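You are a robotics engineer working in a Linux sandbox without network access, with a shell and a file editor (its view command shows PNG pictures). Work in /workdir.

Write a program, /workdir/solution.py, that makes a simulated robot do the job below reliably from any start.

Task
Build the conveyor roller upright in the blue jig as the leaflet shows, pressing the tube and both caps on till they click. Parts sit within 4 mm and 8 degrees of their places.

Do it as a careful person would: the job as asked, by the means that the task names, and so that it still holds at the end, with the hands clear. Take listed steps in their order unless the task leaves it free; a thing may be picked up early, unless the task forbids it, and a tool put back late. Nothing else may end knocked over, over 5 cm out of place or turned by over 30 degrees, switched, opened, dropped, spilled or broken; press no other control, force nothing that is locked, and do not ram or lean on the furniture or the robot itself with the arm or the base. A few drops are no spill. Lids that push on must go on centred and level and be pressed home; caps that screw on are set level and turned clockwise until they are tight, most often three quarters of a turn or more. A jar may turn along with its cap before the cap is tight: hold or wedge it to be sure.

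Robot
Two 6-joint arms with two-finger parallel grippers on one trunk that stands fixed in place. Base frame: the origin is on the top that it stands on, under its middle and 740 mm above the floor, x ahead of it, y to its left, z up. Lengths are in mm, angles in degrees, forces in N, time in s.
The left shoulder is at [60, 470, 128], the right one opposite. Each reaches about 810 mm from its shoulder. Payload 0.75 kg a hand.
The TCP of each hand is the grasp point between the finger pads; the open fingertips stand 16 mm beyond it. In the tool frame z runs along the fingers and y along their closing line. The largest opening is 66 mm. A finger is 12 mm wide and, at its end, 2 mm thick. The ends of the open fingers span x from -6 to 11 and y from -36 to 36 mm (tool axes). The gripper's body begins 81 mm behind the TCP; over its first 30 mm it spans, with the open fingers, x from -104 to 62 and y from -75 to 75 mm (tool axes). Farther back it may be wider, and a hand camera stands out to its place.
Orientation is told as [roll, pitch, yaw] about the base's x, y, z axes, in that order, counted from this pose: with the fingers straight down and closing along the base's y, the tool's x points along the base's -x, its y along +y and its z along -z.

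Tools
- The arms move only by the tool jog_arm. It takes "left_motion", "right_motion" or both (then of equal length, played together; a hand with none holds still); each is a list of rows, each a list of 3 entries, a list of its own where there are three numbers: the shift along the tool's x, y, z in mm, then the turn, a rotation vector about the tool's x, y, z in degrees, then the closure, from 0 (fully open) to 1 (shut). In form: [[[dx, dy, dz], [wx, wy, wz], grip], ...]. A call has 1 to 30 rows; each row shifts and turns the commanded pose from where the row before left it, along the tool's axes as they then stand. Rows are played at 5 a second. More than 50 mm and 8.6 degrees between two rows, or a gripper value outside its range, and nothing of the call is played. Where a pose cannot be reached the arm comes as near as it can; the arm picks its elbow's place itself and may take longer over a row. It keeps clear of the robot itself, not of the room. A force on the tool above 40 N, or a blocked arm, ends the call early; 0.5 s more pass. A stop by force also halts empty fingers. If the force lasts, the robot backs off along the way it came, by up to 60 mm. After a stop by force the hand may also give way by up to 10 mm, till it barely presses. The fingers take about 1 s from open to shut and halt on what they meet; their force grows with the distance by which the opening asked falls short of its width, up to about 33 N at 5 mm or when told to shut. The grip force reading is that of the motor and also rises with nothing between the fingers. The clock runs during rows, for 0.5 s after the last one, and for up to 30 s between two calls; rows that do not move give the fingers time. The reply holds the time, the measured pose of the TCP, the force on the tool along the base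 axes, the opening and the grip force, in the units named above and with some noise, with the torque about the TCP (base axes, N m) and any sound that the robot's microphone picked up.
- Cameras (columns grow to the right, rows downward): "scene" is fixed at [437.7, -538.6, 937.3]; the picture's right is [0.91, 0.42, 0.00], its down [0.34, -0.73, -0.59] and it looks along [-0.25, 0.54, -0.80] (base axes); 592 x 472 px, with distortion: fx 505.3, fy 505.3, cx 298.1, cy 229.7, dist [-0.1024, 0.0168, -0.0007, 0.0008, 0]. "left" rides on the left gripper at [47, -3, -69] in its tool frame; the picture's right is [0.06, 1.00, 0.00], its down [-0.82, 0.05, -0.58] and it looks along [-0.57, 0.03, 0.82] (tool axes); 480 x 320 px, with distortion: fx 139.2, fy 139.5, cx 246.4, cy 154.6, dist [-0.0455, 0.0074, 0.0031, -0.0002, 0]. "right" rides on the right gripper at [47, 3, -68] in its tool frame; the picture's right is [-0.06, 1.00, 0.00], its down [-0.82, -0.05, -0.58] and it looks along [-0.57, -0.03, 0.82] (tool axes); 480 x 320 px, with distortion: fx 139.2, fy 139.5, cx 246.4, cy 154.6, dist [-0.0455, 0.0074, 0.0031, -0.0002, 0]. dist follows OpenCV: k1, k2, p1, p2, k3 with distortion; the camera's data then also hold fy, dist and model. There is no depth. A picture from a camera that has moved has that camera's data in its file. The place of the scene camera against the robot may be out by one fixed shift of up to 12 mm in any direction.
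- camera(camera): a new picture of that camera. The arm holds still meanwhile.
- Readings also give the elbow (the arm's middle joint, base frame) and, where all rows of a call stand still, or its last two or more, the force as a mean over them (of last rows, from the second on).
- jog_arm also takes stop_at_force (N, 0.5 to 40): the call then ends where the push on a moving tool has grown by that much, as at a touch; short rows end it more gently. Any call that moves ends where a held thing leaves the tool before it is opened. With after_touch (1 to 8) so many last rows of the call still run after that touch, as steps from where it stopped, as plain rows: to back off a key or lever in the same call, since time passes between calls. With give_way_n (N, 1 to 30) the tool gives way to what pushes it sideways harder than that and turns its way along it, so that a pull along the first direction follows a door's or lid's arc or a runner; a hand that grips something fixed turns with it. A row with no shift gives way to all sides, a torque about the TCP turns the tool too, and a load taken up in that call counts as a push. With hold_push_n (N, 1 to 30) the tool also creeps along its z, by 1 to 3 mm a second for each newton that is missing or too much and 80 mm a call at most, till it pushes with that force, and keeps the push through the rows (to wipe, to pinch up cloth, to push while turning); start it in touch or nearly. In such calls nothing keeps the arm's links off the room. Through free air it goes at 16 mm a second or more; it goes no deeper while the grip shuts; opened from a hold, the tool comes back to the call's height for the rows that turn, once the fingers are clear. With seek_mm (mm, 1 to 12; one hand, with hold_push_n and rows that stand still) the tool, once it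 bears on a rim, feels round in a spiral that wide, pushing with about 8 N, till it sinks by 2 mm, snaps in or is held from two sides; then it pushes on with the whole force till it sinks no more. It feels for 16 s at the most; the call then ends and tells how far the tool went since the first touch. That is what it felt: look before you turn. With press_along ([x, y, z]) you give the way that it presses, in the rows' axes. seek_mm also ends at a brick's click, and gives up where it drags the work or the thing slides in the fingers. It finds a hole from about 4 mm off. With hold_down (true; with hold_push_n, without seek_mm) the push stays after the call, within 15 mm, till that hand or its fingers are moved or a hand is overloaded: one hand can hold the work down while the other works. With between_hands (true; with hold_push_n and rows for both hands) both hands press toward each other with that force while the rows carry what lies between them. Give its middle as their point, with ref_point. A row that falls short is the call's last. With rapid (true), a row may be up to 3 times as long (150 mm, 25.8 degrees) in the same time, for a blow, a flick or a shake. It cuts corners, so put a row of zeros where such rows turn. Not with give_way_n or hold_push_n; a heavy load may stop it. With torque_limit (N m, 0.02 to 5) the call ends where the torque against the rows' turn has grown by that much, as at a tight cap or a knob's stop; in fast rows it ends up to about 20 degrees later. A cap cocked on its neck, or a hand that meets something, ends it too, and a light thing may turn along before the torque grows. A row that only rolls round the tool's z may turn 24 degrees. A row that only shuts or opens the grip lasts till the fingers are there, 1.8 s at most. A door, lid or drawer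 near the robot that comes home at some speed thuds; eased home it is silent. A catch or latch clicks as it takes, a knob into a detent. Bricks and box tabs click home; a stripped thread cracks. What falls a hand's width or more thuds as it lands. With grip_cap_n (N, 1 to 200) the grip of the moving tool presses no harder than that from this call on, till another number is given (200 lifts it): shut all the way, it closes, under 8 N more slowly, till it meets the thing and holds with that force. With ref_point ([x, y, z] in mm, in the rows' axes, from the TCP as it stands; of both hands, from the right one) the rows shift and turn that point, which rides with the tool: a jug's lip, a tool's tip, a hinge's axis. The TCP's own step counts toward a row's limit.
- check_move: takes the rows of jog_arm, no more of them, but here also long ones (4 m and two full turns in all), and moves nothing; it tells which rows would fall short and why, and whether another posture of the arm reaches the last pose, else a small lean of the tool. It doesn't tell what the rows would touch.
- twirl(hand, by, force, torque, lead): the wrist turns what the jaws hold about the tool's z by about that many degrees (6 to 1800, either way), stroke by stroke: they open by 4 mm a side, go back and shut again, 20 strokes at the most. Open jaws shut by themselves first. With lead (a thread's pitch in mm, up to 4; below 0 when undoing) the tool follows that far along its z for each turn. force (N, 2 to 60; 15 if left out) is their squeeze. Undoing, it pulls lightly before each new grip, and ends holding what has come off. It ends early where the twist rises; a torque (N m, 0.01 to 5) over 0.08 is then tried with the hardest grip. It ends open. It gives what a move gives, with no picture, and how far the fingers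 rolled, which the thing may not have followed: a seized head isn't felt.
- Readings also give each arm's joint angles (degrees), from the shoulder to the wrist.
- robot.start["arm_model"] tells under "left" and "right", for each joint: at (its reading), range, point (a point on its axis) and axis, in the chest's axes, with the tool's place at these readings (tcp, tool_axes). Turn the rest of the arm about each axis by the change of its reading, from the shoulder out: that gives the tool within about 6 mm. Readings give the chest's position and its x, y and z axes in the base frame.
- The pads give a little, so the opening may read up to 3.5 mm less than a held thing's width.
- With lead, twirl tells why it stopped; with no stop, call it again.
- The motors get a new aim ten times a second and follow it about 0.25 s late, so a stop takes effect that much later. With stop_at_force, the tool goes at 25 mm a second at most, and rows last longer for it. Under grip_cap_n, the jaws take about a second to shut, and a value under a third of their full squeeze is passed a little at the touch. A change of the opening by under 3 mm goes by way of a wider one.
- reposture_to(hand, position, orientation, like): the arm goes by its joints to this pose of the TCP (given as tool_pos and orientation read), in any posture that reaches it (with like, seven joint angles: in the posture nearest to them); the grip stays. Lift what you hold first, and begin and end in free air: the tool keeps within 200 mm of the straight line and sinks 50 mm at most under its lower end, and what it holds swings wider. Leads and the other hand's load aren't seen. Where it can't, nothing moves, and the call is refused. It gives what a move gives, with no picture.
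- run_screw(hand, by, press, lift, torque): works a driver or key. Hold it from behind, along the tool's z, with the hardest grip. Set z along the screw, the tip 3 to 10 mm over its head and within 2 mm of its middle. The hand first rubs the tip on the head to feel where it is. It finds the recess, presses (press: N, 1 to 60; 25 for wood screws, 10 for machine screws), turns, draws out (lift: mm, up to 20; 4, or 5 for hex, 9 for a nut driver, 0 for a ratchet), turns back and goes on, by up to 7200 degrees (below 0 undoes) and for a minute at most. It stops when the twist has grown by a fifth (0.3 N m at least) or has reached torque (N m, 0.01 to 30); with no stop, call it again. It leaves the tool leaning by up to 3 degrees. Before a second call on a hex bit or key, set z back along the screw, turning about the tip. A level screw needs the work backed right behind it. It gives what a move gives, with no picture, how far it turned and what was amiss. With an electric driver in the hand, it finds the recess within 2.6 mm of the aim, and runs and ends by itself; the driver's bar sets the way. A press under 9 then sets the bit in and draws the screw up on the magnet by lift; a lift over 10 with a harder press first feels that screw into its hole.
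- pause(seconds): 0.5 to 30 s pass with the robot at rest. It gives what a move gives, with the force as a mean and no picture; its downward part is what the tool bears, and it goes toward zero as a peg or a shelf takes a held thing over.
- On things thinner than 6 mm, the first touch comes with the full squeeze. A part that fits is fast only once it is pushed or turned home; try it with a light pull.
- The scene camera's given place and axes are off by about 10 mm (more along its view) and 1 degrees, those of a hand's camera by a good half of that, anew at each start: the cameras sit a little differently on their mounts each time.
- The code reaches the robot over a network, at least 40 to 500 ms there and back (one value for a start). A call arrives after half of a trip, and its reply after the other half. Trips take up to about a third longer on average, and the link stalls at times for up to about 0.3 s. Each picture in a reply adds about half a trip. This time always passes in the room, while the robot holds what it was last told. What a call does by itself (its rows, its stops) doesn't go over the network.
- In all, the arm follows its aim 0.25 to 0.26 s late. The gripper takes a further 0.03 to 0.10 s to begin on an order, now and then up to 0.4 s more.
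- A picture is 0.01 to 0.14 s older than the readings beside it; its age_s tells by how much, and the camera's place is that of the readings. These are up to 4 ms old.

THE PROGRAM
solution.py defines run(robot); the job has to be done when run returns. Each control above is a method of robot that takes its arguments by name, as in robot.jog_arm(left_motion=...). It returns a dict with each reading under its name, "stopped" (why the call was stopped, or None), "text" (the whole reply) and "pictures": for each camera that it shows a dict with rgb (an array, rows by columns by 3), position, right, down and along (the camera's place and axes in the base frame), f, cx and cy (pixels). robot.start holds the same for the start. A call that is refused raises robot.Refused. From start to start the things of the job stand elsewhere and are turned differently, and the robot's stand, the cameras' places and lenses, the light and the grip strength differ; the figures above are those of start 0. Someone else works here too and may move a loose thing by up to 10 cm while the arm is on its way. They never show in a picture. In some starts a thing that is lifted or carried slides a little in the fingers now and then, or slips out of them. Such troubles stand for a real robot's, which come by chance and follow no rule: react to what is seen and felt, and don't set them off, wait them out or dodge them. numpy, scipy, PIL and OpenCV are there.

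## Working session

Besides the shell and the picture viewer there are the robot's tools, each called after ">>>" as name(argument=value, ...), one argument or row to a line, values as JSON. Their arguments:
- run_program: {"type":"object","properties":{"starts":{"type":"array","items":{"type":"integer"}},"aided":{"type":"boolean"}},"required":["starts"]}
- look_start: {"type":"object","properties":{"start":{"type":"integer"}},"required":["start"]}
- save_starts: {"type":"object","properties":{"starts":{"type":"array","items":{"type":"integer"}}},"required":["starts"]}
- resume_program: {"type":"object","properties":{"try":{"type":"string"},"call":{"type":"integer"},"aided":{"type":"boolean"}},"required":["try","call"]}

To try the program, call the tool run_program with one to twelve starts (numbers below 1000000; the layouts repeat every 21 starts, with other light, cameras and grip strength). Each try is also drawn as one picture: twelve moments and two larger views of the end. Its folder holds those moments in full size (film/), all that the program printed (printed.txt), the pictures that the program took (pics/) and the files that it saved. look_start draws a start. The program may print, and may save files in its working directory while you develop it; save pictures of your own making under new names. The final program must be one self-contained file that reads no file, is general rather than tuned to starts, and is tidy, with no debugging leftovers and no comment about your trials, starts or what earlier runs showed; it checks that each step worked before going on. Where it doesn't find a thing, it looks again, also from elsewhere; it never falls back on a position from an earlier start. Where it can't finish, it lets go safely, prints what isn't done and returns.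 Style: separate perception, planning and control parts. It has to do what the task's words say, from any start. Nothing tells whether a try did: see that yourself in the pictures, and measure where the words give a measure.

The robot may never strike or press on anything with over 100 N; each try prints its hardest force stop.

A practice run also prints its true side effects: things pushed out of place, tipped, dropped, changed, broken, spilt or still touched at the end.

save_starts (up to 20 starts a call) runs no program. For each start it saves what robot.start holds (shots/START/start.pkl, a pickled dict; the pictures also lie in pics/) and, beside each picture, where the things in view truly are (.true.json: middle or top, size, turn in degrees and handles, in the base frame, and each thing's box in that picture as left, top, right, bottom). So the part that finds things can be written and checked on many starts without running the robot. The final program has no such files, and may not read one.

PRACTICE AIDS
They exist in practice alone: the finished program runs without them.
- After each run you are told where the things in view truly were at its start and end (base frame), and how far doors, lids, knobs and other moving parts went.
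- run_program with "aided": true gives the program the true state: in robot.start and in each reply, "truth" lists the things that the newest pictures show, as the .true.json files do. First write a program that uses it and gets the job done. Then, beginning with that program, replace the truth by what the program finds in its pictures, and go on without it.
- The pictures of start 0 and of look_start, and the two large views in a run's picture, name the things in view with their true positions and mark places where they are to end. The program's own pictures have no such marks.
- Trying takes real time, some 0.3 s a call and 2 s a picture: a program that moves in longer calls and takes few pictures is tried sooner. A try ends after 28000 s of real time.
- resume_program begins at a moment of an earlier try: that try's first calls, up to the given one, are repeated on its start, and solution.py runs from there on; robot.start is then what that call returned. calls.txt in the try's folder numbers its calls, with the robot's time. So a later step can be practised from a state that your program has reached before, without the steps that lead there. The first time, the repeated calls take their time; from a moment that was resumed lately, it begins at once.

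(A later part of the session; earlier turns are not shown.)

View /tmp/m.png

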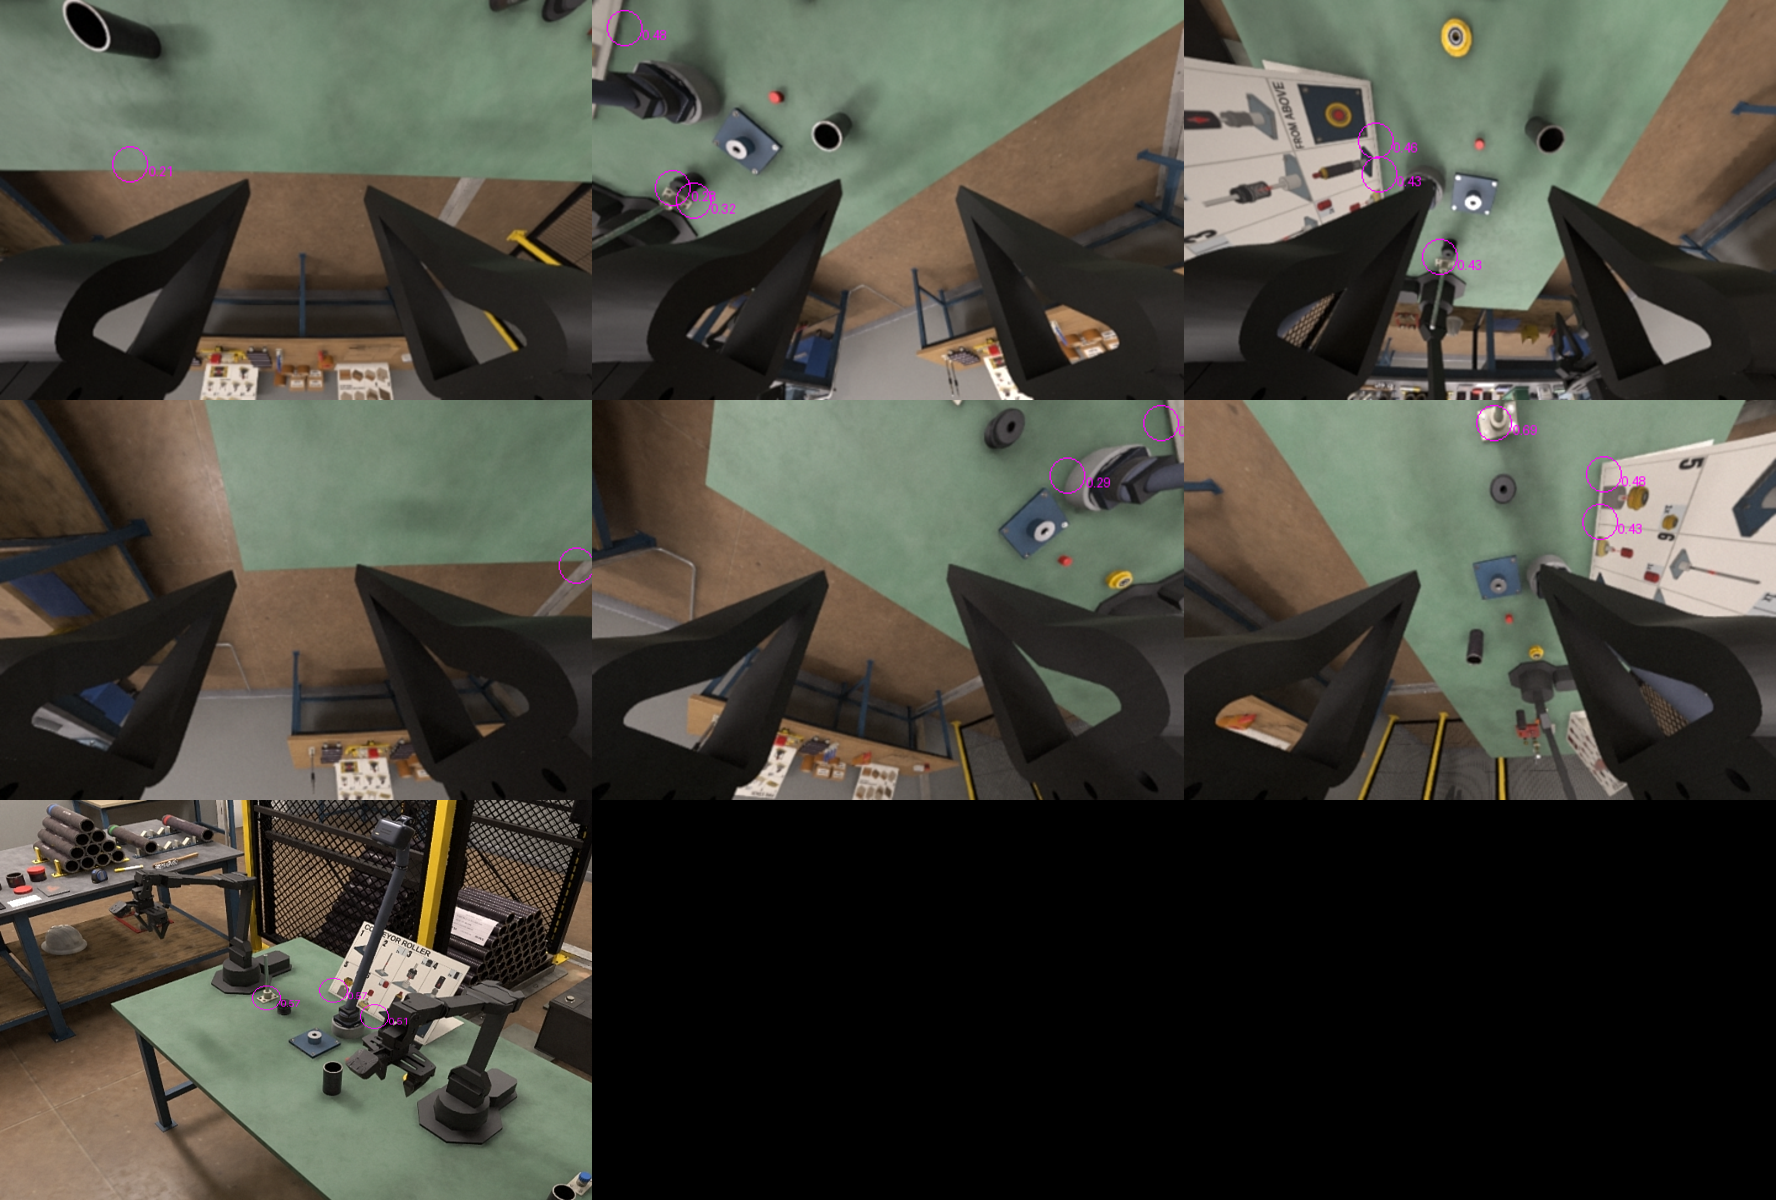

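```bash
cd /workdir/runs/029_start61; a=$(grep -n 'fetch pulley' debug.txt | head -1| cut -d: -f1); sed -n "$a,\$p" debug.txt | grep -v "^      follow\|grip 66" | cut -c1-200 | head -70
```

```text
== fetch pulley left real 171 truth ([110.0, 287.0, 23.0], 0)
  plan ('left', 0.3, array([114.9, 285.5,  50. , -75. ,   0. ]), True) pose [114.1 288.4   0. ] [0. 0. 1.]
  pic16 target True d [-25.8   8.3   0. ] yaw -0.0 dskew [-1.2 -0.1  0. ] own [] sup [18] [176] skew [-1.8 -2.9  2.2] base [ 73.9 307.9   0.3]
  pic16 target True d [-40.2  19.6   0.3] yaw 0.0 dskew [-0.9  0.5  0. ] own [] sup [76] [173] skew [-1.8 -2.9  2.2] base [ 73.9 307.9   0.3]
 - grasp None
      grasp t130.2 c73 p [ 75.3 305.3  72. ] err [0.6 0.3 0.7] [-0.3  0.3  0.1] F [ 1.4 -4.9  0.6] w 66.0
  pic17 target True d [-1.1 -1.3  0.5] yaw 0.0 dskew [ 0.2 -0.1 -0.4] own [] sup [8] [190] skew [-1.3 -2.6  2.1] base [ 55.6 314.7   1. ]
  pic17 target True d [-18.4   6.7   0.6] yaw -0.0 dskew [ 0.5  0.4 -0.1] own [] sup [78] [171] skew [-1.3 -2.6  2.1] base [ 55.6 314.7   1. ]
      settle t132.4 c75 p [ 57.6 312.4  71.7] err [ 1.3  0.6 -0.3] [0.1 0.2 0.1] F [ 1.2 -5.2 -0.8] w 66.0
      lower t133.4 c76 p [ 55.9 312.   64.3] err [-0.4  0.2 -0.5] [ 0.3 -0.2  0.2] F [1.1 1.  3.9] w 66.0
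      lower t134.5 c77 p [ 57.1 311.8  58.1] err [0.8 0.  0.2] [-0.2  0.1  0. ] F [-1.3  0.3  4.5] w 66.0
      lower t135.5 c78 p [ 56.9 312.   51. ] err [0.6 0.2 0. ] [-0.2  0.1  0.1] F [ 0.1 -0.3  4.3] w 66.0
  pic18 target True d [ 1.2  0.5 -0.1] yaw 0.0 dskew [0.4 0.1 0.6] own [] sup [74] [189] skew [-0.9 -2.5  2.7] base [ 56.8 315.1   0.9]
      relax t137.1 c80 p [ 56.5 312.1  50.6] err [-0.4  0.1 -0.4] [ 0.  -0.1 -0. ] F [ 1.2  2.7 -2.2] w 66.0
   grip 0 -> 41.8 30.4
      lift t140.2 c82 p [ 55.6 309.8  60.7] err [-0.4 -1.8  1. ] [-0.2  0.1 -0.1] F [-0.5 -1.6 -6.7] w 41.8 foot [ 54.6 312.3  11. ]
      lift t141.8 c83 p [ 55.  311.2  97.5] err [-1.  -0.4  0.8] [-0.1  0.1  0.1] F [ 0.8  0.4 -4.8] w 41.8 foot [ 54.  313.8  47.8]
  pic19 load True (array([ 0.1,  0. ,  1.1, -0.5, -0.4,  0. ]), 77, 175) [64] H [ 2.8  0.7 50.8] slant -0.3 truth ([48.0, 304.0, 70.0], 0)
== deliver pulley left real 202 truth ([48.0, 304.0, 70.0], 0)
   !!SLIP at [53.9, 311.0, 180.8] [347.5, -472.4, 330.4]
   !! jog_arm call 85 t 145.2 stopped stopped in row 8 (left hand): the held thing left the tool; the commanded pose is now the measured one heard None
PRINT Trying again: the pulley left the fingers.
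      relax t149.0 c88 p [ 53.5 311.3 179.7] err [-0.7 -0.2  0. ] [0. 0. 0.] F [ 0.6  0.2 -0.2] w 0.0
      rise t152.6 c90 p [ 53.  311.1 242.3] err [-0.6 -0.1 -0.7] [-0.  -0.  -0.1] F [-0.1  2.9 -4.6] w 66.0
== search pulley left real 211 truth ([-6.0, 352.0, 24.0], 84)
== examine pulley left real 234 truth ([-6.0, 352.0, 24.0], 84)
PRINT Trying again: the pulley isn't where it seemed to be.
      relax t201.9 c110 p [ 64.4 129.1 117.4] err [ 0.6  0.6 -2.8] [ 0.3 -0.2  0.2] F [ 0.8  1.8 -3.8] w 66.0
      rise t205.4 c112 p [ 63.6 128.8 243.4] err [-0.5  0.   0.4] [-0.4  0.1  0.2] F [-0.2  0.1 -4.5] w 66.0
== search pulley left real 269 truth ([-6.0, 352.0, 24.0], 84)
== examine pulley left real 350 truth ([-6.0, 352.0, 24.0], 84)
PRINT Trying again: the pulley isn't where it seemed to be.
      relax t307.7 c156 p [ 214.9 -443.   121.6] err [-0.6 -0.6  0. ] [-0.   0.1  0. ] F [-2.3 -1.2 -0.6] w 66.0
      rise t311.1 c158 p [ 214.2 -443.2  243.7] err [-0.8 -0.3  0.7] [ 0.1  0.1 -0.1] F [-3.3 -0.5 -4. ] w 66.0
== search pulley right real 364 truth ([-6.0, 352.0, 24.0], 84)
== examine pulley right real 439 truth ([-6.0, 352.0, 24.0], 84)
      hyp pic62 merit 30 share 0.55 [  7.7 359.9  23.6] [-0.9  0.4  0.1]
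      hyp pic62 merit 55 share 0.66 [  6.3 361.5  24.9] [-0.9  0.3  0.1]
      hyp pic62 merit 32 share 0.60 [  5.5 360.5  25.1] [-0.9  0.3  0.1]
      hyp pic62 merit 51 share 0.63 [  5.5 361.3  25.9] [-0.9  0.3  0.1]
      hyp pic62 merit 16 share 0.55 [ -1.1 361.   21.2] [ 0.9 -0.3  0.1]
      hyp pic62 merit 23 share 0.55 [ -2.5 359.6  20.4] [ 0.9 -0.3  0.1]
      hyp pic62 merit 5 share 0.52 [  5.5 359.6  22.1] [ 0. -0. -1.]
== fetch pulley left real 459 truth ([-6.0, 352.0, 24.0], 84)
  plan None pose [ 27.7 353.5  22.7] [-0.9  0.3  0.1]
  plan None pose [ 27.7 353.5  22.7] [-0.9  0.3  0.1]
PRINT Trying again: the pulley can't be reached.
      relax t442.5 c202 p [  2.5 371.8 121.7] err [0.9 1.1 0.1] [ 0.1 -0.   0.1] F [ 3.   3.9 -3.4] w 66.0
      rise t445.9 c204 p [  2.5 371.9 243.4] err [0.1 0.3 0.4] [-0.  -0.1 -0.2] F [ 0.9  3.6 -4.2] w 66.0
== search pulley left real 521 truth ([-6.0, 352.0, 24.0], 84)
== examine pulley left real 556 truth ([-6.0, 352.0, 24.0], 84)
      hyp pic72 merit 5 share 0.50 [ 19.2 365.5  21.9] [0.1 1.  0.1]
      hyp pic72 merit 66 share 0.78 [ 13.2 366.5  23.3] [-0.9  0.3  0.1]
      hyp pic72 merit 68 share 0.76 [ 13.5 364.6  25.1] [-0.9  0.3  0.1]
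      hyp pic72 merit 76 share 0.81 [ 11.8 367.1  23.7] [-0.9  0.3  0.1]
      hyp pic72 merit 73 share 0.77 [ 12.6 365.6  25.1] [-0.9  0.3  0.1]
== fetch pulley left real 574 truth ([-6.0, 352.0, 24.0], 84)
  plan None pose [ 34.3 358.4  22.7] [-0.9  0.3  0.1]
  plan None pose [ 34.3 358.4  22.7] [-0.9  0.3  0.1]
PRINT Trying again: the pulley can't be reached.
      relax t533.5 c230 p [-70.1 339.2 121.4] err [-2.8 -1.3  0.7] [-0.2  0.3 -0.1] F [-3.7 -2.4  0.5] w 66.0
      rise t537.0 c232 p [-69.8 339.8 240.8] err [ 0.   0.4 -2.2] [ 0.1 -0.1 -0.2] F [ 2.3  1.6 -4.4] w 66.0
== search pulley left real 623 truth ([-6.0, 352.0, 24.0], 84)
== examine pulley left real 704 truth ([-6.0, 352.0, 24.0], 84)
      hyp pic90 merit 14 share 0.51 [  4.6 356.5  22.2] [1.  0.3 0.1]
      hyp pic90 merit 58 share 0.67 [  5.7 360.8  24.3] [-0.9  0.4  0.1]
      hyp pic90 merit 33 share 0.58 [  4.5 360.8  24.6] [-0.9  0.4  0.1]
      hyp pic90 merit 45 share 0.65 [  4.6 360.9  24.6] [-0.9  0.3  0.1]
      hyp pic90 merit 28 share 0.56 [  4.  360.7  24.7] [-0.9  0.3  0.1]
      hyp pic90 merit 41 share 0.67 [  3.4 362.4  19.6] [ 0.9 -0.4  0.1]
```

View /workdir/runs/029_start61/film.png

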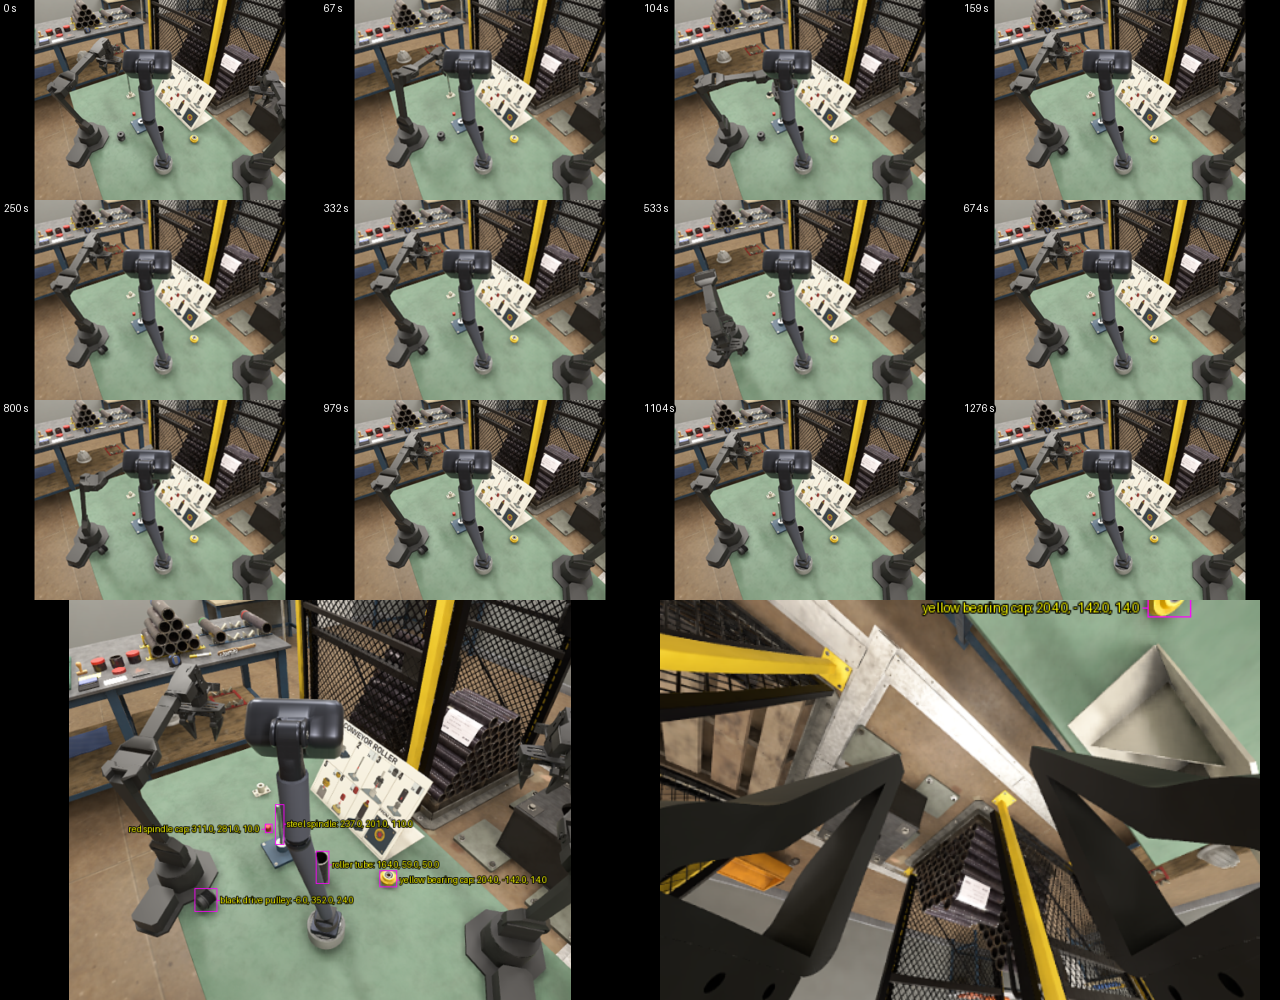

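```bash
cd /workdir/dev; wc -l src/*; cat mk.sh; cat ed.py; cat src/10_geom.py src/20_shapes.py
```

```text
   190 src/10_geom.py
   227 src/20_shapes.py
   195 src/30_vision.py
   170 src/33_track.py
   161 src/35_spot.py
   131 src/37_survey.py
   299 src/40_plan.py
   161 src/50_arm.py
   239 src/60_hand.py
   395 src/70_job.py
  2168 total
#!/bin/sh
cd /workdir/dev; cat src/*.py "$@" > ../solution.py; python -m pyflakes ../solution.py 2>/dev/null; python -c "compile(open('../solution.py').read(),'s','exec')"; wc -l ../solution.py
def sub(f,a,b):
    f='/workdir/dev/'+f; s=open(f).read(); assert s.count(a)==1,(f,a,s.count(a)); open(f,'w').write(s.replace(a,b))
def between(f,a,b,new):
    f='/workdir/dev/'+f; s=open(f).read(); assert s.count(a)==1,(f,a,s.count(a)); i=s.index(a); j=s.index(b,i) if b else len(s); open(f,'w').write(s[:i]+new+s[j:])
from collections import namedtuple
from copy import copy
from itertools import islice

import cv2
import numpy as np
from scipy.linalg import block_diag
from scipy.optimize import least_squares
from scipy.spatial.transform import Rotation

# ---------------------------------------------------------------------------------------------
# Geometry (mm and degrees throughout)
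# ---------------------------------------------------------------------------------------------

UP = np.array([0.0, 0.0, 1.0])
FINGERS_DOWN = np.diag([-1.0, 1.0, -1.0])


def vec(*values):
    return np.array(values, float)


def norm(v):
    return float(np.linalg.norm(v))


def unit(v):
    return v / np.linalg.norm(v, axis=-1, keepdims=True)


def turn(rotvec):
    """Rotation matrix of a rotation vector."""
    angle = norm(rotvec)
    if angle < 1e-12:
        return np.eye(3)
    x, y, z = np.asarray(rotvec, float) / angle
    k = np.array([[0, -z, y], [z, 0, -x], [-y, x, 0]])
    angle = np.radians(angle)
    return np.eye(3) + np.sin(angle) * k + (1 - np.cos(angle)) * k @ k


def rotvec(matrix):
    return Rotation.from_matrix(matrix).as_rotvec(degrees=True)


def angle_between(a, b):
    return float(np.degrees(np.arctan2(norm(np.cross(a, b)), np.dot(a, b))))


def swing(a, b):
    """The least rotation that takes direction a to direction b."""
    axis = np.cross(a, b)
    return turn(axis / max(norm(axis), 1e-12) * angle_between(a, b))


def wrap(degrees):
    return (degrees + 180.0) % 360.0 - 180.0


def grid_of(*axes):
    """All the points of a grid about the origin; each axis is given as (half range, step)."""
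    values = [np.arange(-int(half / step), int(half / step) + 1) * step for half, step in axes]
    return np.stack(np.meshgrid(*values), -1).reshape(-1, len(axes)).astype(float)


def level_grid(half_x, half_y, step):
    return grid_of((half_x, step), (half_y, step), (0, 1))


class Pose:
    """A rigid placement: position p and axes R (as columns)."""

    def __init__(self, p=(0, 0, 0), R=None):
        self.p = np.array(p, float)
        self.R = np.eye(3) if R is None else R

    def __matmul__(self, other):
        return Pose(self.p + self.R @ other.p, self.R @ other.R)

    def inverse(self):
        return Pose(-self.R.T @ self.p, self.R.T)

    def apply(self, points):
        return np.asarray(points, float) @ self.R.T + self.p

    def local(self, points):
        return (np.asarray(points, float) - self.p) @ self.R

    def shifted(self, shift):
        return Pose(self.p + shift, self.R)

    def turned(self, by, about):
        R = turn(by)
        return Pose(about + R @ (self.p - about), R @ self.R)

    def toward(self, other, share):
        return Pose(self.p + share * (other.p - self.p), self.R @ turn(share * rotvec(self.R.T @ other.R)))

    @property
    def axis(self):
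        return self.R[..., 2]

    @property
    def stands(self):
        return self.axis[2] > 0.9

    @property
    def lies(self):
        return abs(self.axis[2]) <= 0.9


def swivel(yaw, pitch):
    """Rotation about y by `pitch`, then about z by `yaw`; takes arrays too."""
    yaw, pitch = np.radians(np.broadcast_arrays(yaw, pitch))
    cy, sy, cp, sp = np.cos(yaw), np.sin(yaw), np.cos(pitch), np.sin(pitch)
    return np.stack([cy * cp, -sy, cy * sp, sy * cp, cy, sy * sp, -sp, 0 * sp, cp], -1).reshape(yaw.shape + (3, 3))


def azimuth(v):
    return np.degrees(np.arctan2(v[..., 1], v[..., 0]))


def hand_axes(yaw, lean):
    """Tool axes: fingers down, their tips swung by `lean` away from the camera's side, then turned by `yaw`."""
    return swivel(yaw, -np.asarray(lean)) @ FINGERS_DOWN


def pose_of(stance):
    """The tool pose(s) of stance(s): x, y, z, yaw and lean of a hand that closes along a level line."""
    return Pose(stance[..., :3], hand_axes(stance[..., 3], stance[..., 4]))


def stance_of(pose):
    yaw = azimuth(pose.R[:, 1]) - 90
    return np.r_[pose.p, yaw, np.degrees(np.arctan2(pose.axis @ swivel(yaw, 0)[:, 0], -pose.axis[2]))]


class Kinematics:
    """Closed-form model of one arm, elbow up and wrist not flipped; takes arrays of poses too."""

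    LOW = vec(-170, -100, 20, -170, 8, -170)
    HIGH = vec(170, 68, 174, 170, 124, 170)
    WORTH = vec(1, 1, 0.4, 1, 1, 1)      # the last degrees of a straightening elbow give little reach

    def __init__(self, model, chest):
        points = np.array(model["point"], float)
        self.shoulder = points[1] + chest
        self.upper = norm(points[3] - points[1])
        self.fore = norm(points[5] - points[3])
        self.hand = norm(np.array(model["tcp"]) - points[5])
        self.crank = model["at"][3] - angle_between(points[3] - points[1], points[5] - points[3])

    def links(self, q):
        """Elbow, wrist and tool pose at joint angles q."""
        q = np.moveaxis(q, -1, 0)
        elbow = self.shoulder + swivel(q[0], q[1] + self.crank)[..., 2] * self.upper
        forearm = swivel(q[0], q[1] + q[2])
        wrist = elbow + forearm[..., 2] * self.fore
        R = forearm @ swivel(q[3], q[4]) @ swivel(q[5], 0)
        return elbow, wrist, Pose(wrist + R[..., 2] * self.hand, R)

    def forward(self, q):
        return self.links(q)[2]

    def joints(self, pose):
        d = pose.p - pose.axis * self.hand - self.shoulder
        cosine = ((d * d).sum(-1) - self.upper ** 2 - self.fore ** 2) / (2 * self.upper * self.fore)
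        bend = np.arccos(np.clip(cosine, -1, 1))
        raised = np.arctan2(np.hypot(d[..., 0], d[..., 1]), d[..., 2]) - np.arctan2(
            self.fore * np.sin(bend), self.upper + self.fore * np.cos(bend))
        raised, bend = np.degrees([raised, bend])
        m = np.swapaxes(swivel(azimuth(d), raised + bend), -1, -2) @ pose.R
        wrist = np.degrees([np.arctan2(m[..., 1, 2], m[..., 0, 2]), np.arccos(np.clip(m[..., 2, 2], -1, 1)),
                            np.arctan2(m[..., 2, 1], -m[..., 2, 0])])
        return np.stack([azimuth(d), raised - self.crank, bend + self.crank, *wrist], -1)

    def margin(self, q):
        """Degrees left to the nearest joint limit; negative where a pose is out of reach."""
        return np.minimum((q - self.LOW) * self.WORTH, self.HIGH - q).min(-1)

    def polar(self, stance):
        """A stance as distance and bearing from the shoulder, height, yaw against that bearing, and lean."""
        d = stance[..., :2] - self.shoulder[:2]
        return np.stack([np.linalg.norm(d, axis=-1), azimuth(d), stance[..., 2],
                         wrap(stance[..., 3] - azimuth(d)), stance[..., 4]], -1)

    def stance(self, polar):
        radius, bearing, z, yaw, lean = np.moveaxis(polar, -1, 0)
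        return np.stack([self.shoulder[0] + radius * np.cos(np.radians(bearing)),
                         self.shoulder[1] + radius * np.sin(np.radians(bearing)), z, bearing + yaw, lean], -1)


# ---------------------------------------------------------------------------------------------
# Shapes of the things, each in a frame of its own with z up from its foot
# ---------------------------------------------------------------------------------------------

SEEN, BENCH, OTHER, BLUE, YELLOW, RED, WHITE, PAPER, GREY, BLACK, DARK = range(11)      # classes of colour


def circle(radius, z, count):
    """Points and tangents."""
    a = np.linspace(0, 2 * np.pi, count, endpoint=False)
    return (np.c_[radius * np.cos(a), radius * np.sin(a), np.full(count, float(z))],
            np.c_[-np.sin(a), np.cos(a), 0 * a])


def line(a, b, count):
    """Points and tangents."""
    a, b = np.asarray(a, float), np.asarray(b, float)
    return a + (b - a) * ((np.arange(count) + 0.5) / count)[:, None], np.tile(unit(b - a), (count, 1))


def joined(pieces):
    return [np.concatenate(column) for column in zip(*pieces)]


def span_inside(points, eye, normals, offsets):
    """The stretch of each sight line (0 at the point, 1 at the eye) where normals . x <= offsets."""
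    excess = points @ normals.T - offsets
    slope = (eye - points) @ normals.T
    t = -excess / np.where(abs(slope) < 1e-9, 1e-9, slope)
    return np.where(slope < 0, t, 0).max(1).clip(min=0), np.where(slope >= 0, t, 1).min(1).clip(max=1)


class Shape:
    """A stack of cylinders (radius, foot, top), on an optional plate (half width, half depth, top).

    `top` and `foot` list the rings (radius, colour inside it) that show on its two ends.
    `gate` is the height at which a part that goes on or into it is met, if that isn't its top.
    `tilts` are the angles from the vertical at which it can lie on its side.
    """

    def __init__(self, cylinders, colour, top=(), foot=(), plate=None, gate=None, tilts=(90,)):
        self.cylinders, self.colour, self.plate, self.tilts = cylinders, colour, plate, tilts
        self.height = max(c[2] for c in cylinders)
        self.gate = gate or self.height
        self.radius = max(c[0] for c in cylinders)
        self.ends = ((self.height, 1, top), (0, -1, foot))
        self.skin = joined(self.patches())
        self.hull = np.vstack([circle(r, z, 12)[0] for r, *levels in cylinders for z in levels]
                              + ([self.corners(0), self.corners(plate[2])] if plate else []))

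    def corners(self, z):
        w, d = self.plate[:2]
        return vec([w, d, z], [-w, d, z], [-w, -d, z], [w, -d, z])

    def middle(self, pose):
        return pose.apply(self.height / 2 * UP)

    def bottom(self, pose):
        return pose.apply(self.hull)[:, 2].min()

    def grounded(self, pose):
        return pose.shifted(-self.bottom(pose) * UP)

    def flipped(self, pose):
        return pose @ Pose(self.height * UP, turn(vec(180, 0, 0)))

    def resting(self, R):
        """Its pose when it rests on the bench with those axes, its middle over the origin."""
        pose = Pose(R=R)
        return pose.shifted(-vec(*self.middle(pose)[:2], self.bottom(pose)))

    def patches(self):
        """Sample points of the surface, with their normals (as long as their area) and colours."""
        for r, foot, top in self.cylinders:
            levels = int(1 + (top - foot) / 25)
            for z in foot + (np.arange(levels) + 0.5) * (top - foot) / levels:
                points = circle(r, z, 8)[0]
                yield points, points * vec(1, 1, 0) * np.pi / 4 * (top - foot) / levels, np.full(8, self.colour)
        for end, way, rings in self.ends[:1 if self.plate else 2]:
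            radii = sorted({0} | {c[0] for c in self.cylinders} | {ring[0] for ring in rings})
            for inner, outer in zip(radii, radii[1:]):
                z = way * max(way * z for r, *levels in self.cylinders if r >= outer for z in levels)
                colour = next((colour for r, colour in rings if r >= outer), self.colour)
                normal = way * UP * np.pi * (outer ** 2 - inner ** 2) / 6
                yield circle((inner + 2 * outer) / 3, z, 6)[0], np.tile(normal, (6, 1)), np.full(6, colour)
        if self.plate:
            corners = self.corners(self.plate[2]) * vec(0.8, 0.8, 1)
            points = np.vstack([line(a, b, 4)[0] for a, b in zip(corners, np.roll(corners, 1, 0))])
            area = 4 * self.plate[0] * self.plate[1] - np.pi * self.radius ** 2
            yield points, np.tile(UP * area / 16, (16, 1)), np.full(16, self.colour)

    def outline(self, eye):
        """Points and tangents of the edges that may show from the eye."""
        radii = [c[0] for c in self.cylinders]
        pieces = [circle(r, z, int(16 + 1.2 * r)) for z, way, rings in self.ends for r, _ in rings
                  if way * (eye[2] - z) > 0 and r not in radii]
        for r, foot, top in self.cylinders:
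            for z, way in ((top, 1), (foot, -1)):
                points, tangents = circle(r, z, int(16 + 1.2 * r))
                shows = (points[:, :2] @ eye[:2] > r * r) | (way * (eye[2] - z) > 0)
                pieces.append((points[shows], tangents[shows]))
            reach = np.hypot(eye[0], eye[1])
            if reach > 1.05 * r and top - foot > 6:
                count = int(2 + (top - foot) / 3 * np.sqrt(reach ** 2 - r ** 2) / norm(eye - (top + foot) / 2 * UP))
                for side in (-1, 1):
                    a = np.arctan2(eye[1], eye[0]) + side * np.arccos(r / reach)
                    x, y = r * np.cos(a), r * np.sin(a)
                    pieces.append(line([x, y, foot], [x, y, top], count))
        if self.plate:
            corners = self.corners(0)
            for a, b in zip(corners, np.roll(corners, 1, 0)):
                middle = (a + b) / 2
                z = 0 if (eye - middle) @ middle > 0 else self.plate[2]
                pieces.append(line(a + z * UP, b + z * UP, int(4 + norm(a - b) / 7)))
        return joined(pieces)

    def hides(self, points, eye, grow=-0.15):
        """Which of the points this shape, grown by that much, hides from the eye."""
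        hidden = np.zeros(len(points), bool)
        way = (eye - points)[:, :2]
        for r, foot, top in self.cylinders:
            t0, t1 = span_inside(points, eye, vec([0, 0, 1], [0, 0, -1]), vec(top, -foot) + grow)
            t = np.clip(-(points[:, :2] * way).sum(1) / ((way * way).sum(1) + 1e-9), t0, t1)
            hidden |= (t0 < t1) & (np.linalg.norm(points[:, :2] + t[:, None] * way, axis=1) < r + grow)
        if self.plate:
            t0, t1 = span_inside(points, eye, np.r_[np.eye(3), -np.eye(3)], np.r_[self.plate, self.plate[:2], 0] + grow)
            hidden |= t0 < t1
        return hidden

    def distance(self, points):
        """How far the points lie outside the shape (negative inside)."""
        aside, z = np.hypot(points[..., 0], points[..., 1]), points[..., 2]
        gaps = [np.stack([aside - r, abs(z - (foot + top) / 2) - (top - foot) / 2], -1) for r, foot, top in self.cylinders]
        gaps = [outside(gap) for gap in gaps]
        if self.plate:
            gaps.append(outside(abs(points) - self.plate))
        return np.min(gaps, 0)


def outside(gaps):
    """Signed distance from a box, given the gaps along its axes."""
    return np.linalg.norm(gaps.clip(min=0), axis=-1) + gaps.max(-1).clip(max=0)


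class Leaflet:
    """The leaflet on its stand: a face that leans back along y."""

    HALF_WIDTH, FOOT, TOP, BACK = 210.0, vec(0, -96, 0), vec(0, 50, 264), 96.0
    NORMAL = np.cross(vec(1, 0, 0), unit(TOP - FOOT))

    def on_face(self, across, upward):
        """Points of the face's plane; the face spans -1 to 1 across and 0 to 1 upward."""
        across, upward = (a.ravel()[:, None] for a in np.meshgrid(across, upward))
        return self.FOOT + upward * (self.TOP - self.FOOT) + across * vec(self.HALF_WIDTH, 0, 0)

    def outline(self, eye):
        corners = self.on_face([-1, 1], [0, 1])[[0, 1, 3, 2]]
        return joined([line(a, b, 24) for a, b in zip(corners, np.roll(corners, 1, 0))])

    def hides(self, points, eye, grow=-0.15):
        normals = np.vstack([self.NORMAL, -self.NORMAL, np.eye(3)[[0, 2]], -np.eye(3)[[0, 2]]])
        plane = self.NORMAL @ self.FOOT
        t0, t1 = span_inside(points, eye, normals, vec(plane, 4 - plane, self.HALF_WIDTH, self.TOP[2], self.HALF_WIDTH, 0) + grow)
        return t0 < t1

    def distance(self, points):
        across = np.maximum.reduce([(points - self.FOOT) @ self.NORMAL, points[..., 2] - self.TOP[2],
                                    points[..., 1] - self.BACK, self.FOOT[1] - points[..., 1]])
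        return outside(np.stack([across, abs(points[..., 0]) - self.HALF_WIDTH], -1))


class Fingers:
    """The two finger ends at a given opening, in the tool frame."""

    def __init__(self, opening):
        self.half = opening / 2

    def outline(self, eye):
        near, far = vec(9.06, self.half + 0.58, 16.23), vec(-0.75, self.half + 0.09, 15.15)
        corners = [near + 30 * vec(0.196, 0.453, -1), near, far, far + 50 * vec(-0.36, 0.098, -1)]
        pieces = []
        for mirror in (vec(1, 1, 1), vec(1, -1, 1)):
            for a, b, count in zip(corners, corners[1:], (14, 5, 14)):
                a, b = (a + 0.07 * (b - a)) * mirror, (b - 0.07 * (b - a)) * mirror
                pieces.append(line(a, b, count))
        return joined(pieces)

    def hides(self, points, eye, grow=-5.0):
        hidden = np.zeros(len(points), bool)
        for s in (-1, 1):
            normals = vec([0, 0, 1], [0, 0, -1], [0, -s, -0.098], [0, s, 0.55], [-1, 0, 0.36], [1, 0, 0.2])
            offsets = vec(16, 70, -self.half - 1.6, self.half + 10.3, 6.2, 12.3) + grow
            t0, t1 = span_inside(points, eye, normals, offsets)
            hidden |= t0 < t1
        return hidden


LEAFLET = Leaflet()
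JIG = Shape([(20, 12, 42)], BLUE, top=[(8.2, OTHER), (20, OTHER)], plate=(54.2, 54.2, 12))
HOLDER = Shape([(11.7, 5, 32)], WHITE, plate=(20, 30, 5))
SPINDLE = Shape([(3.5, 0, 2.5), (5.8, 2.5, 17), (6, 17, 192.5), (3.5, 192.5, 195)], OTHER)      # threaded at its foot
PULLEY = Shape([(22.8, 0, 28), (25, 28, 32), (21.6, 32, 44), (19.6, 44, 46)], DARK,
               top=[(6.8, DARK), (19.6, GREY)], foot=[(6.8, DARK), (22.8, GREY)], tilts=(84,))
TUBE = Shape([(25, 0, 100)], DARK, top=[(21.9, BLACK)], foot=[(21.9, BLACK)])
BEARING_CAP = Shape([(21.3, 0, 12), (25, 12, 17), (18, 17, 27.7)], YELLOW, gate=47.0,      # the spindle's end, centred
                    top=[(6.3, OTHER), (8.6, OTHER), (11.7, OTHER), (13.6, OTHER)], foot=[(6.3, OTHER)],
                    tilts=(90, 73, 123))
SPINDLE_CAP = Shape([(10.2, 0, 20)], RED, foot=[(6.2, OTHER)])

MAX_OPENING = 66.0
PADS = vec(3, 0, 9)      # the point between the pads, in the tool frame, that is set on a part's axis
SPINDLE_TOP = 207.0      # above the bench, once it stands in the jig
OVER_STACK = SPINDLE_TOP + 36      # height of a hand whose fingertips are clear of the stack
HOLDER_FLOOR = 6.0       # where the spindle's foot is in its holder

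# A part is gripped with the fingertips `tips` above its foot, where it is `width` across. On its way down it has
# to find the `gates` of some shapes, the first of them `entry` above the bench; its foot is home at the height `seat`.
Part = namedtuple("Part", "name shape tips width gates entry seat clicks reversible")
PARTS = (
    Part("spindle", SPINDLE, 134.0, 12.0, (JIG,), 42.0, 12.0, False, False),
    Part("pulley", PULLEY, 34.0, 43.2, (SPINDLE,), SPINDLE_TOP, 42.0, False, False),
    Part("tube", TUBE, 73.0, 50.0, (SPINDLE, PULLEY), SPINDLE_TOP, 74.0, True, True),
    Part("yellow cap", BEARING_CAP, 19.5, 36.0, (SPINDLE, TUBE), SPINDLE_TOP, 160.0, True, False),
    Part("red cap", SPINDLE_CAP, 7.0, 20.5, (BEARING_CAP,), SPINDLE_TOP, 191.0, True, False),
)
```

```bash
cd /workdir/dev; cat src/30_vision.py
```

```text
# ---------------------------------------------------------------------------------------------
# Perception: pictures, and fitting shapes to their edges
# ---------------------------------------------------------------------------------------------

def sample(image, pixels):
    flat = np.nan_to_num(pixels).reshape(-1, 2).clip(-10, 2000).astype(np.float32)
    grid = np.zeros((-(-len(flat) // 1024) * 1024 or 1024, 2), np.float32)
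    grid[:len(flat)] = flat
    values = cv2.remap(image, grid.reshape(-1, 1024, 2), None, cv2.INTER_LINEAR, borderMode=cv2.BORDER_REPLICATE)
    return values.reshape(len(grid), -1)[:len(flat)].reshape(pixels.shape[:-1] + image.shape[2:])


def slope(image, pixels, normals, width=1.0):
    """How much the colour changes within that width, across an edge supposed at these pixels."""
    side, half = 1.2 * normals[..., ::-1] * vec(1, -1), width / 2 * normals
    step = sum(sample(image, pixels + k * side + half) - sample(image, pixels + k * side - half) for k in (-1, 0, 1))
    return np.linalg.norm(step, axis=-1) / 3


class View:
    """One picture with its lens and the pose of its `camera`.

    That of a hand also has the hand's `eye`, its pose as read (`reading`) and as believed (`tool`), and its `fingers`.
    """

    def __init__(self, picture):
        self.rgb = picture["rgb"]
        u, _, v = np.linalg.svd(np.c_[picture["right"], picture["down"], picture["along"]])
        self.camera = Pose(picture["position"], u @ v)
        self.focal = vec(picture["f"], picture.get("fy", picture["f"]))
        self.middle = vec(picture["cx"], picture["cy"])
        self.dist = np.array(picture.get("dist", np.zeros(5)), float)
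        self.size = vec(*self.rgb.shape[1::-1])
        self.eye = self.reading = self.tool = self.fingers = None
        self.plain = cv2.GaussianBlur(self.rgb.astype(np.float32), (0, 0), 0.6)
        self.tones = 20 * np.sqrt(self.plain + 8)      # in which edges count alike in shade and in light

    def project(self, local):
        """Pixels of points given in the camera's frame; those behind or far aside land off the picture."""
        depth = np.maximum(local[..., 2], 1e-6)
        x, y = local[..., 0] / depth, local[..., 1] / depth
        r2 = x * x + y * y
        k1, k2, p1, p2, k3 = self.dist
        limit = 2.0 * ((self.size / 2 / self.focal) ** 2).sum()
        q = np.minimum(r2, limit)
        scale, skew = 1 + q * (k1 + q * (k2 + q * k3)), r2 < limit
        return np.stack([x * scale + skew * (2 * p1 * x * y + p2 * (r2 + 2 * x * x)),
                         y * scale + skew * (p1 * (r2 + 2 * y * y) + 2 * p2 * x * y)], -1) * self.focal + self.middle

    def rays(self, pixels):
        """Directions of the pixels in the camera's frame."""
        lens = vec([self.focal[0], 0, self.middle[0]], [0, self.focal[1], self.middle[1]], [0, 0, 1])
        flat = cv2.undistortPoints(pixels[:, None], lens, self.dist)[:, 0]
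        return unit(np.c_[flat, np.ones(len(flat))])

    def inside(self, pixels, border=2.0):
        return ((pixels > border) & (pixels < self.size - 1 - border)).all(-1)

    def trace(self, camera, bodies, index):
        """The visible outline of one of the bodies (shape, pose): its points, pixels and pixel normals."""
        shape, pose = bodies[index]
        points, tangents = shape.outline(pose.local(camera.p))
        relative = camera.inverse() @ pose
        pixels = self.project(relative.apply(points))
        along = self.project(relative.apply(points + 0.1 * tangents)) - pixels
        seen = self.inside(pixels)
        for k, (other, place) in enumerate(bodies):
            where, eye = place.local(pose.apply(points)), place.local(camera.p)
            if k == index:
                seen &= ~other.hides(where, eye)
            elif norm(place.local(pose.p)[:2]) < 12 and not isinstance(other, Fingers):
                seen &= ~other.hides(where, eye, 0.3)
            else:
                seen &= ~other.hides(where, eye, 1.2)
        points, pixels, normals = points[seen], pixels[seen], unit(np.c_[along[:, 1], -along[:, 0]][seen] + 1e-12)
        # A far edge that runs close beside a near one would be taken for it.
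        gaps, depth = pixels[:, None] - pixels, np.linalg.norm(relative.apply(points), axis=1)
        beside = (abs(abs((gaps * normals).sum(-1)) - 1.5) < 1.3) & ((gaps * gaps).sum(-1) < 20)
        seen = ~(beside & (depth[:, None] > depth + 40)).any(1)
        return points[seen], pixels[seen], normals[seen]

    def edges(self, pixels, normals, reach):
        """Offset along each normal to the likeliest edge within reach, and its strength."""
        t = np.arange(-reach - 0.5, reach + 0.51, 0.25)
        across = pixels[:, None] + t[:, None] * normals[:, None]
        strength, g = slope(self.tones, across[:, 2:-2], normals[:, None]), slope(self.plain, across, normals[:, None])
        g = (g[:, :-2] + 2 * g[:, 1:-1] + g[:, 2:]) / 4
        a, b, c, t = g[:, :-2], g[:, 1:-1], g[:, 2:], t[2:-2]
        score = np.where((b >= a) & (b >= c), np.sqrt(strength) * np.exp(-0.5 * (t / reach) ** 2), 0)
        at = np.arange(len(g)), score.argmax(1)
        offset = t[at[1]] + 0.125 * (a[at] - c[at]) / np.minimum(a[at] - 2 * b[at] + c[at], -1e-6)
        return offset, np.where(score[at] > 0, strength[at], 0)


class Fit:
    """Fits parameters so that outlines lie on edges.

    `scene(x)` gives (view, camera pose, bodies) for each picture. The first `fitted` bodies are fitted and the
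    others only hide things. The parameters are expected near zero, with that covariance. Afterwards `support`
    tells for each body what share of its outline lies on edges.
    """

    FAINT = 4.0      # weakest slope that counts as an edge
    NOISE = 0.6      # px; generous, as neighbouring points err together
    BUDGET = 5000    # candidates in a scan
    RIVALS = 4       # of these, how many are followed up

    def __init__(self, scene, fitted, covariance):
        self.scene, self.fitted, self.covariance = scene, fitted, covariance
        self.prior = np.linalg.inv(covariance)
        self.x = np.zeros(len(covariance))
        self.support, self.shown = np.zeros(fitted), np.zeros(fitted)

    def traces(self, which):
        traces = [Trace(i, k, view, *view.trace(camera, bodies, k))
                  for i, (view, camera, bodies) in enumerate(self.scene(self.x)) for k in which]
        return [trace for trace in traces if len(trace.points) > 3]

    def flow(self, traces):
        """How the outline points move in the pictures with each parameter."""
        def pixels(x):
            scene = [(camera.inverse(), bodies) for _, camera, bodies in self.scene(x)]
            return np.vstack([t.view.project((scene[t.picture][0] @ scene[t.picture][1][t.body][1]).apply(t.points))
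                              for t in traces])

        return (np.array([pixels(self.x + 0.01 * e) for e in np.eye(len(self.x))]) - pixels(self.x)) / 0.01

    def scan(self, body, strong):
        """Tries all the likely changes that move the body most. Returns the few with most edges under its outline."""
        traces = self.traces([body])
        if not traces:
            return [self.x]
        flow, root = self.flow(traces), np.linalg.cholesky(self.covariance)
        across = (flow * np.vstack([t.normals for t in traces])).sum(-1) / np.sqrt(flow.shape[1])
        ways, sizes, _ = np.linalg.svd(root.T @ across, full_matrices=False)
        ways, sizes, step = root @ ways[:, :3], sizes[:3], 0.7
        while np.prod(2 * (3.5 * sizes / step).astype(int) + 1) > self.BUDGET:
            step *= 1.1
        grid = grid_of(*((3.5, step / size) for size in sizes))
        changes = grid @ ways.T
        x, first = self.x + changes, 0
        score = -(x @ self.prior * x).sum(1)
        for t in traces:
            moved = t.pixels + np.tensordot(changes, flow[:, first:first + len(t.points)], 1)
            score += np.sqrt(slope(t.view.tones, moved, t.normals, max(step, 1)).clip(max=strong) / strong).sum(1)
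            first += len(t.points)
        peaks = []
        while len(peaks) < self.RIVALS and np.isfinite(score.max()):
            best = score.argmax()
            peaks.append(x[best])
            score[np.linalg.norm((grid - grid[best]) * sizes, axis=1) < 2 + step] = -np.inf
        return peaks

    def refine(self, x, bodies, reaches):
        self.x = x
        for reach in reaches:
            traces = self.traces(range(bodies))
            if not traces:
                break
            offset, strength = np.hstack([t.view.edges(t.pixels, t.normals, reach) for t in traces])
            jacobian = (self.flow(traces) * np.vstack([t.normals for t in traces])).sum(-1).T
            trust = (strength > self.FAINT) * np.minimum(strength / (3 * self.FAINT), 1) / self.NOISE ** 2
            step = np.zeros(len(self.x))
            for width in (reach, 0.6 * reach, 0.35 * reach, 0.3 * reach, 0.3 * reach):
                weight = trust / (1 + ((offset - jacobian @ step) / width) ** 2) ** 2
                information = jacobian.T @ (weight[:, None] * jacobian) + self.prior
                step = np.linalg.solve(information, jacobian.T @ (weight * offset) - self.prior @ self.x)
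            self.x, self.covariance = self.x + step, np.linalg.inv(information)
            good = (strength > self.FAINT) & (abs(offset - jacobian @ step) < 0.7)
            owner = np.concatenate([[t.body] * len(t.points) for t in traces])
            self.shown = np.bincount(owner, minlength=self.fitted)
            self.support = np.bincount(owner, good, self.fitted) / np.maximum(self.shown, 1)
        return self

    @property
    def share(self):
        return self.support @ self.shown / max(self.shown.sum(), 12)

    @property
    def merit(self):
        return (self.support - 0.4) @ self.shown - self.x @ self.prior @ self.x

    def solve(self, strong=25.0):
        """Finds the bodies one after the other, each narrowing the search for the next. Returns the best fit."""
        fits = [self]
        for body in range(self.fitted):
            rivals = [copy(fit).refine(x, body + 1, (2.5, 1.75)) for fit in fits for x in fit.scan(body, strong)]
            rivals.sort(key=lambda fit: -fit.merit)
            fits = rivals[:1] + [fit for fit in rivals if abs(fit.x - rivals[0].x).max() > 1.5
                                 and fit.merit > rivals[0].merit - 20][:1]
        return fits[0].refine(fits[0].x, self.fitted, (1.5, 1.25))


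Trace = namedtuple("Trace", "picture body view points pixels normals")
```

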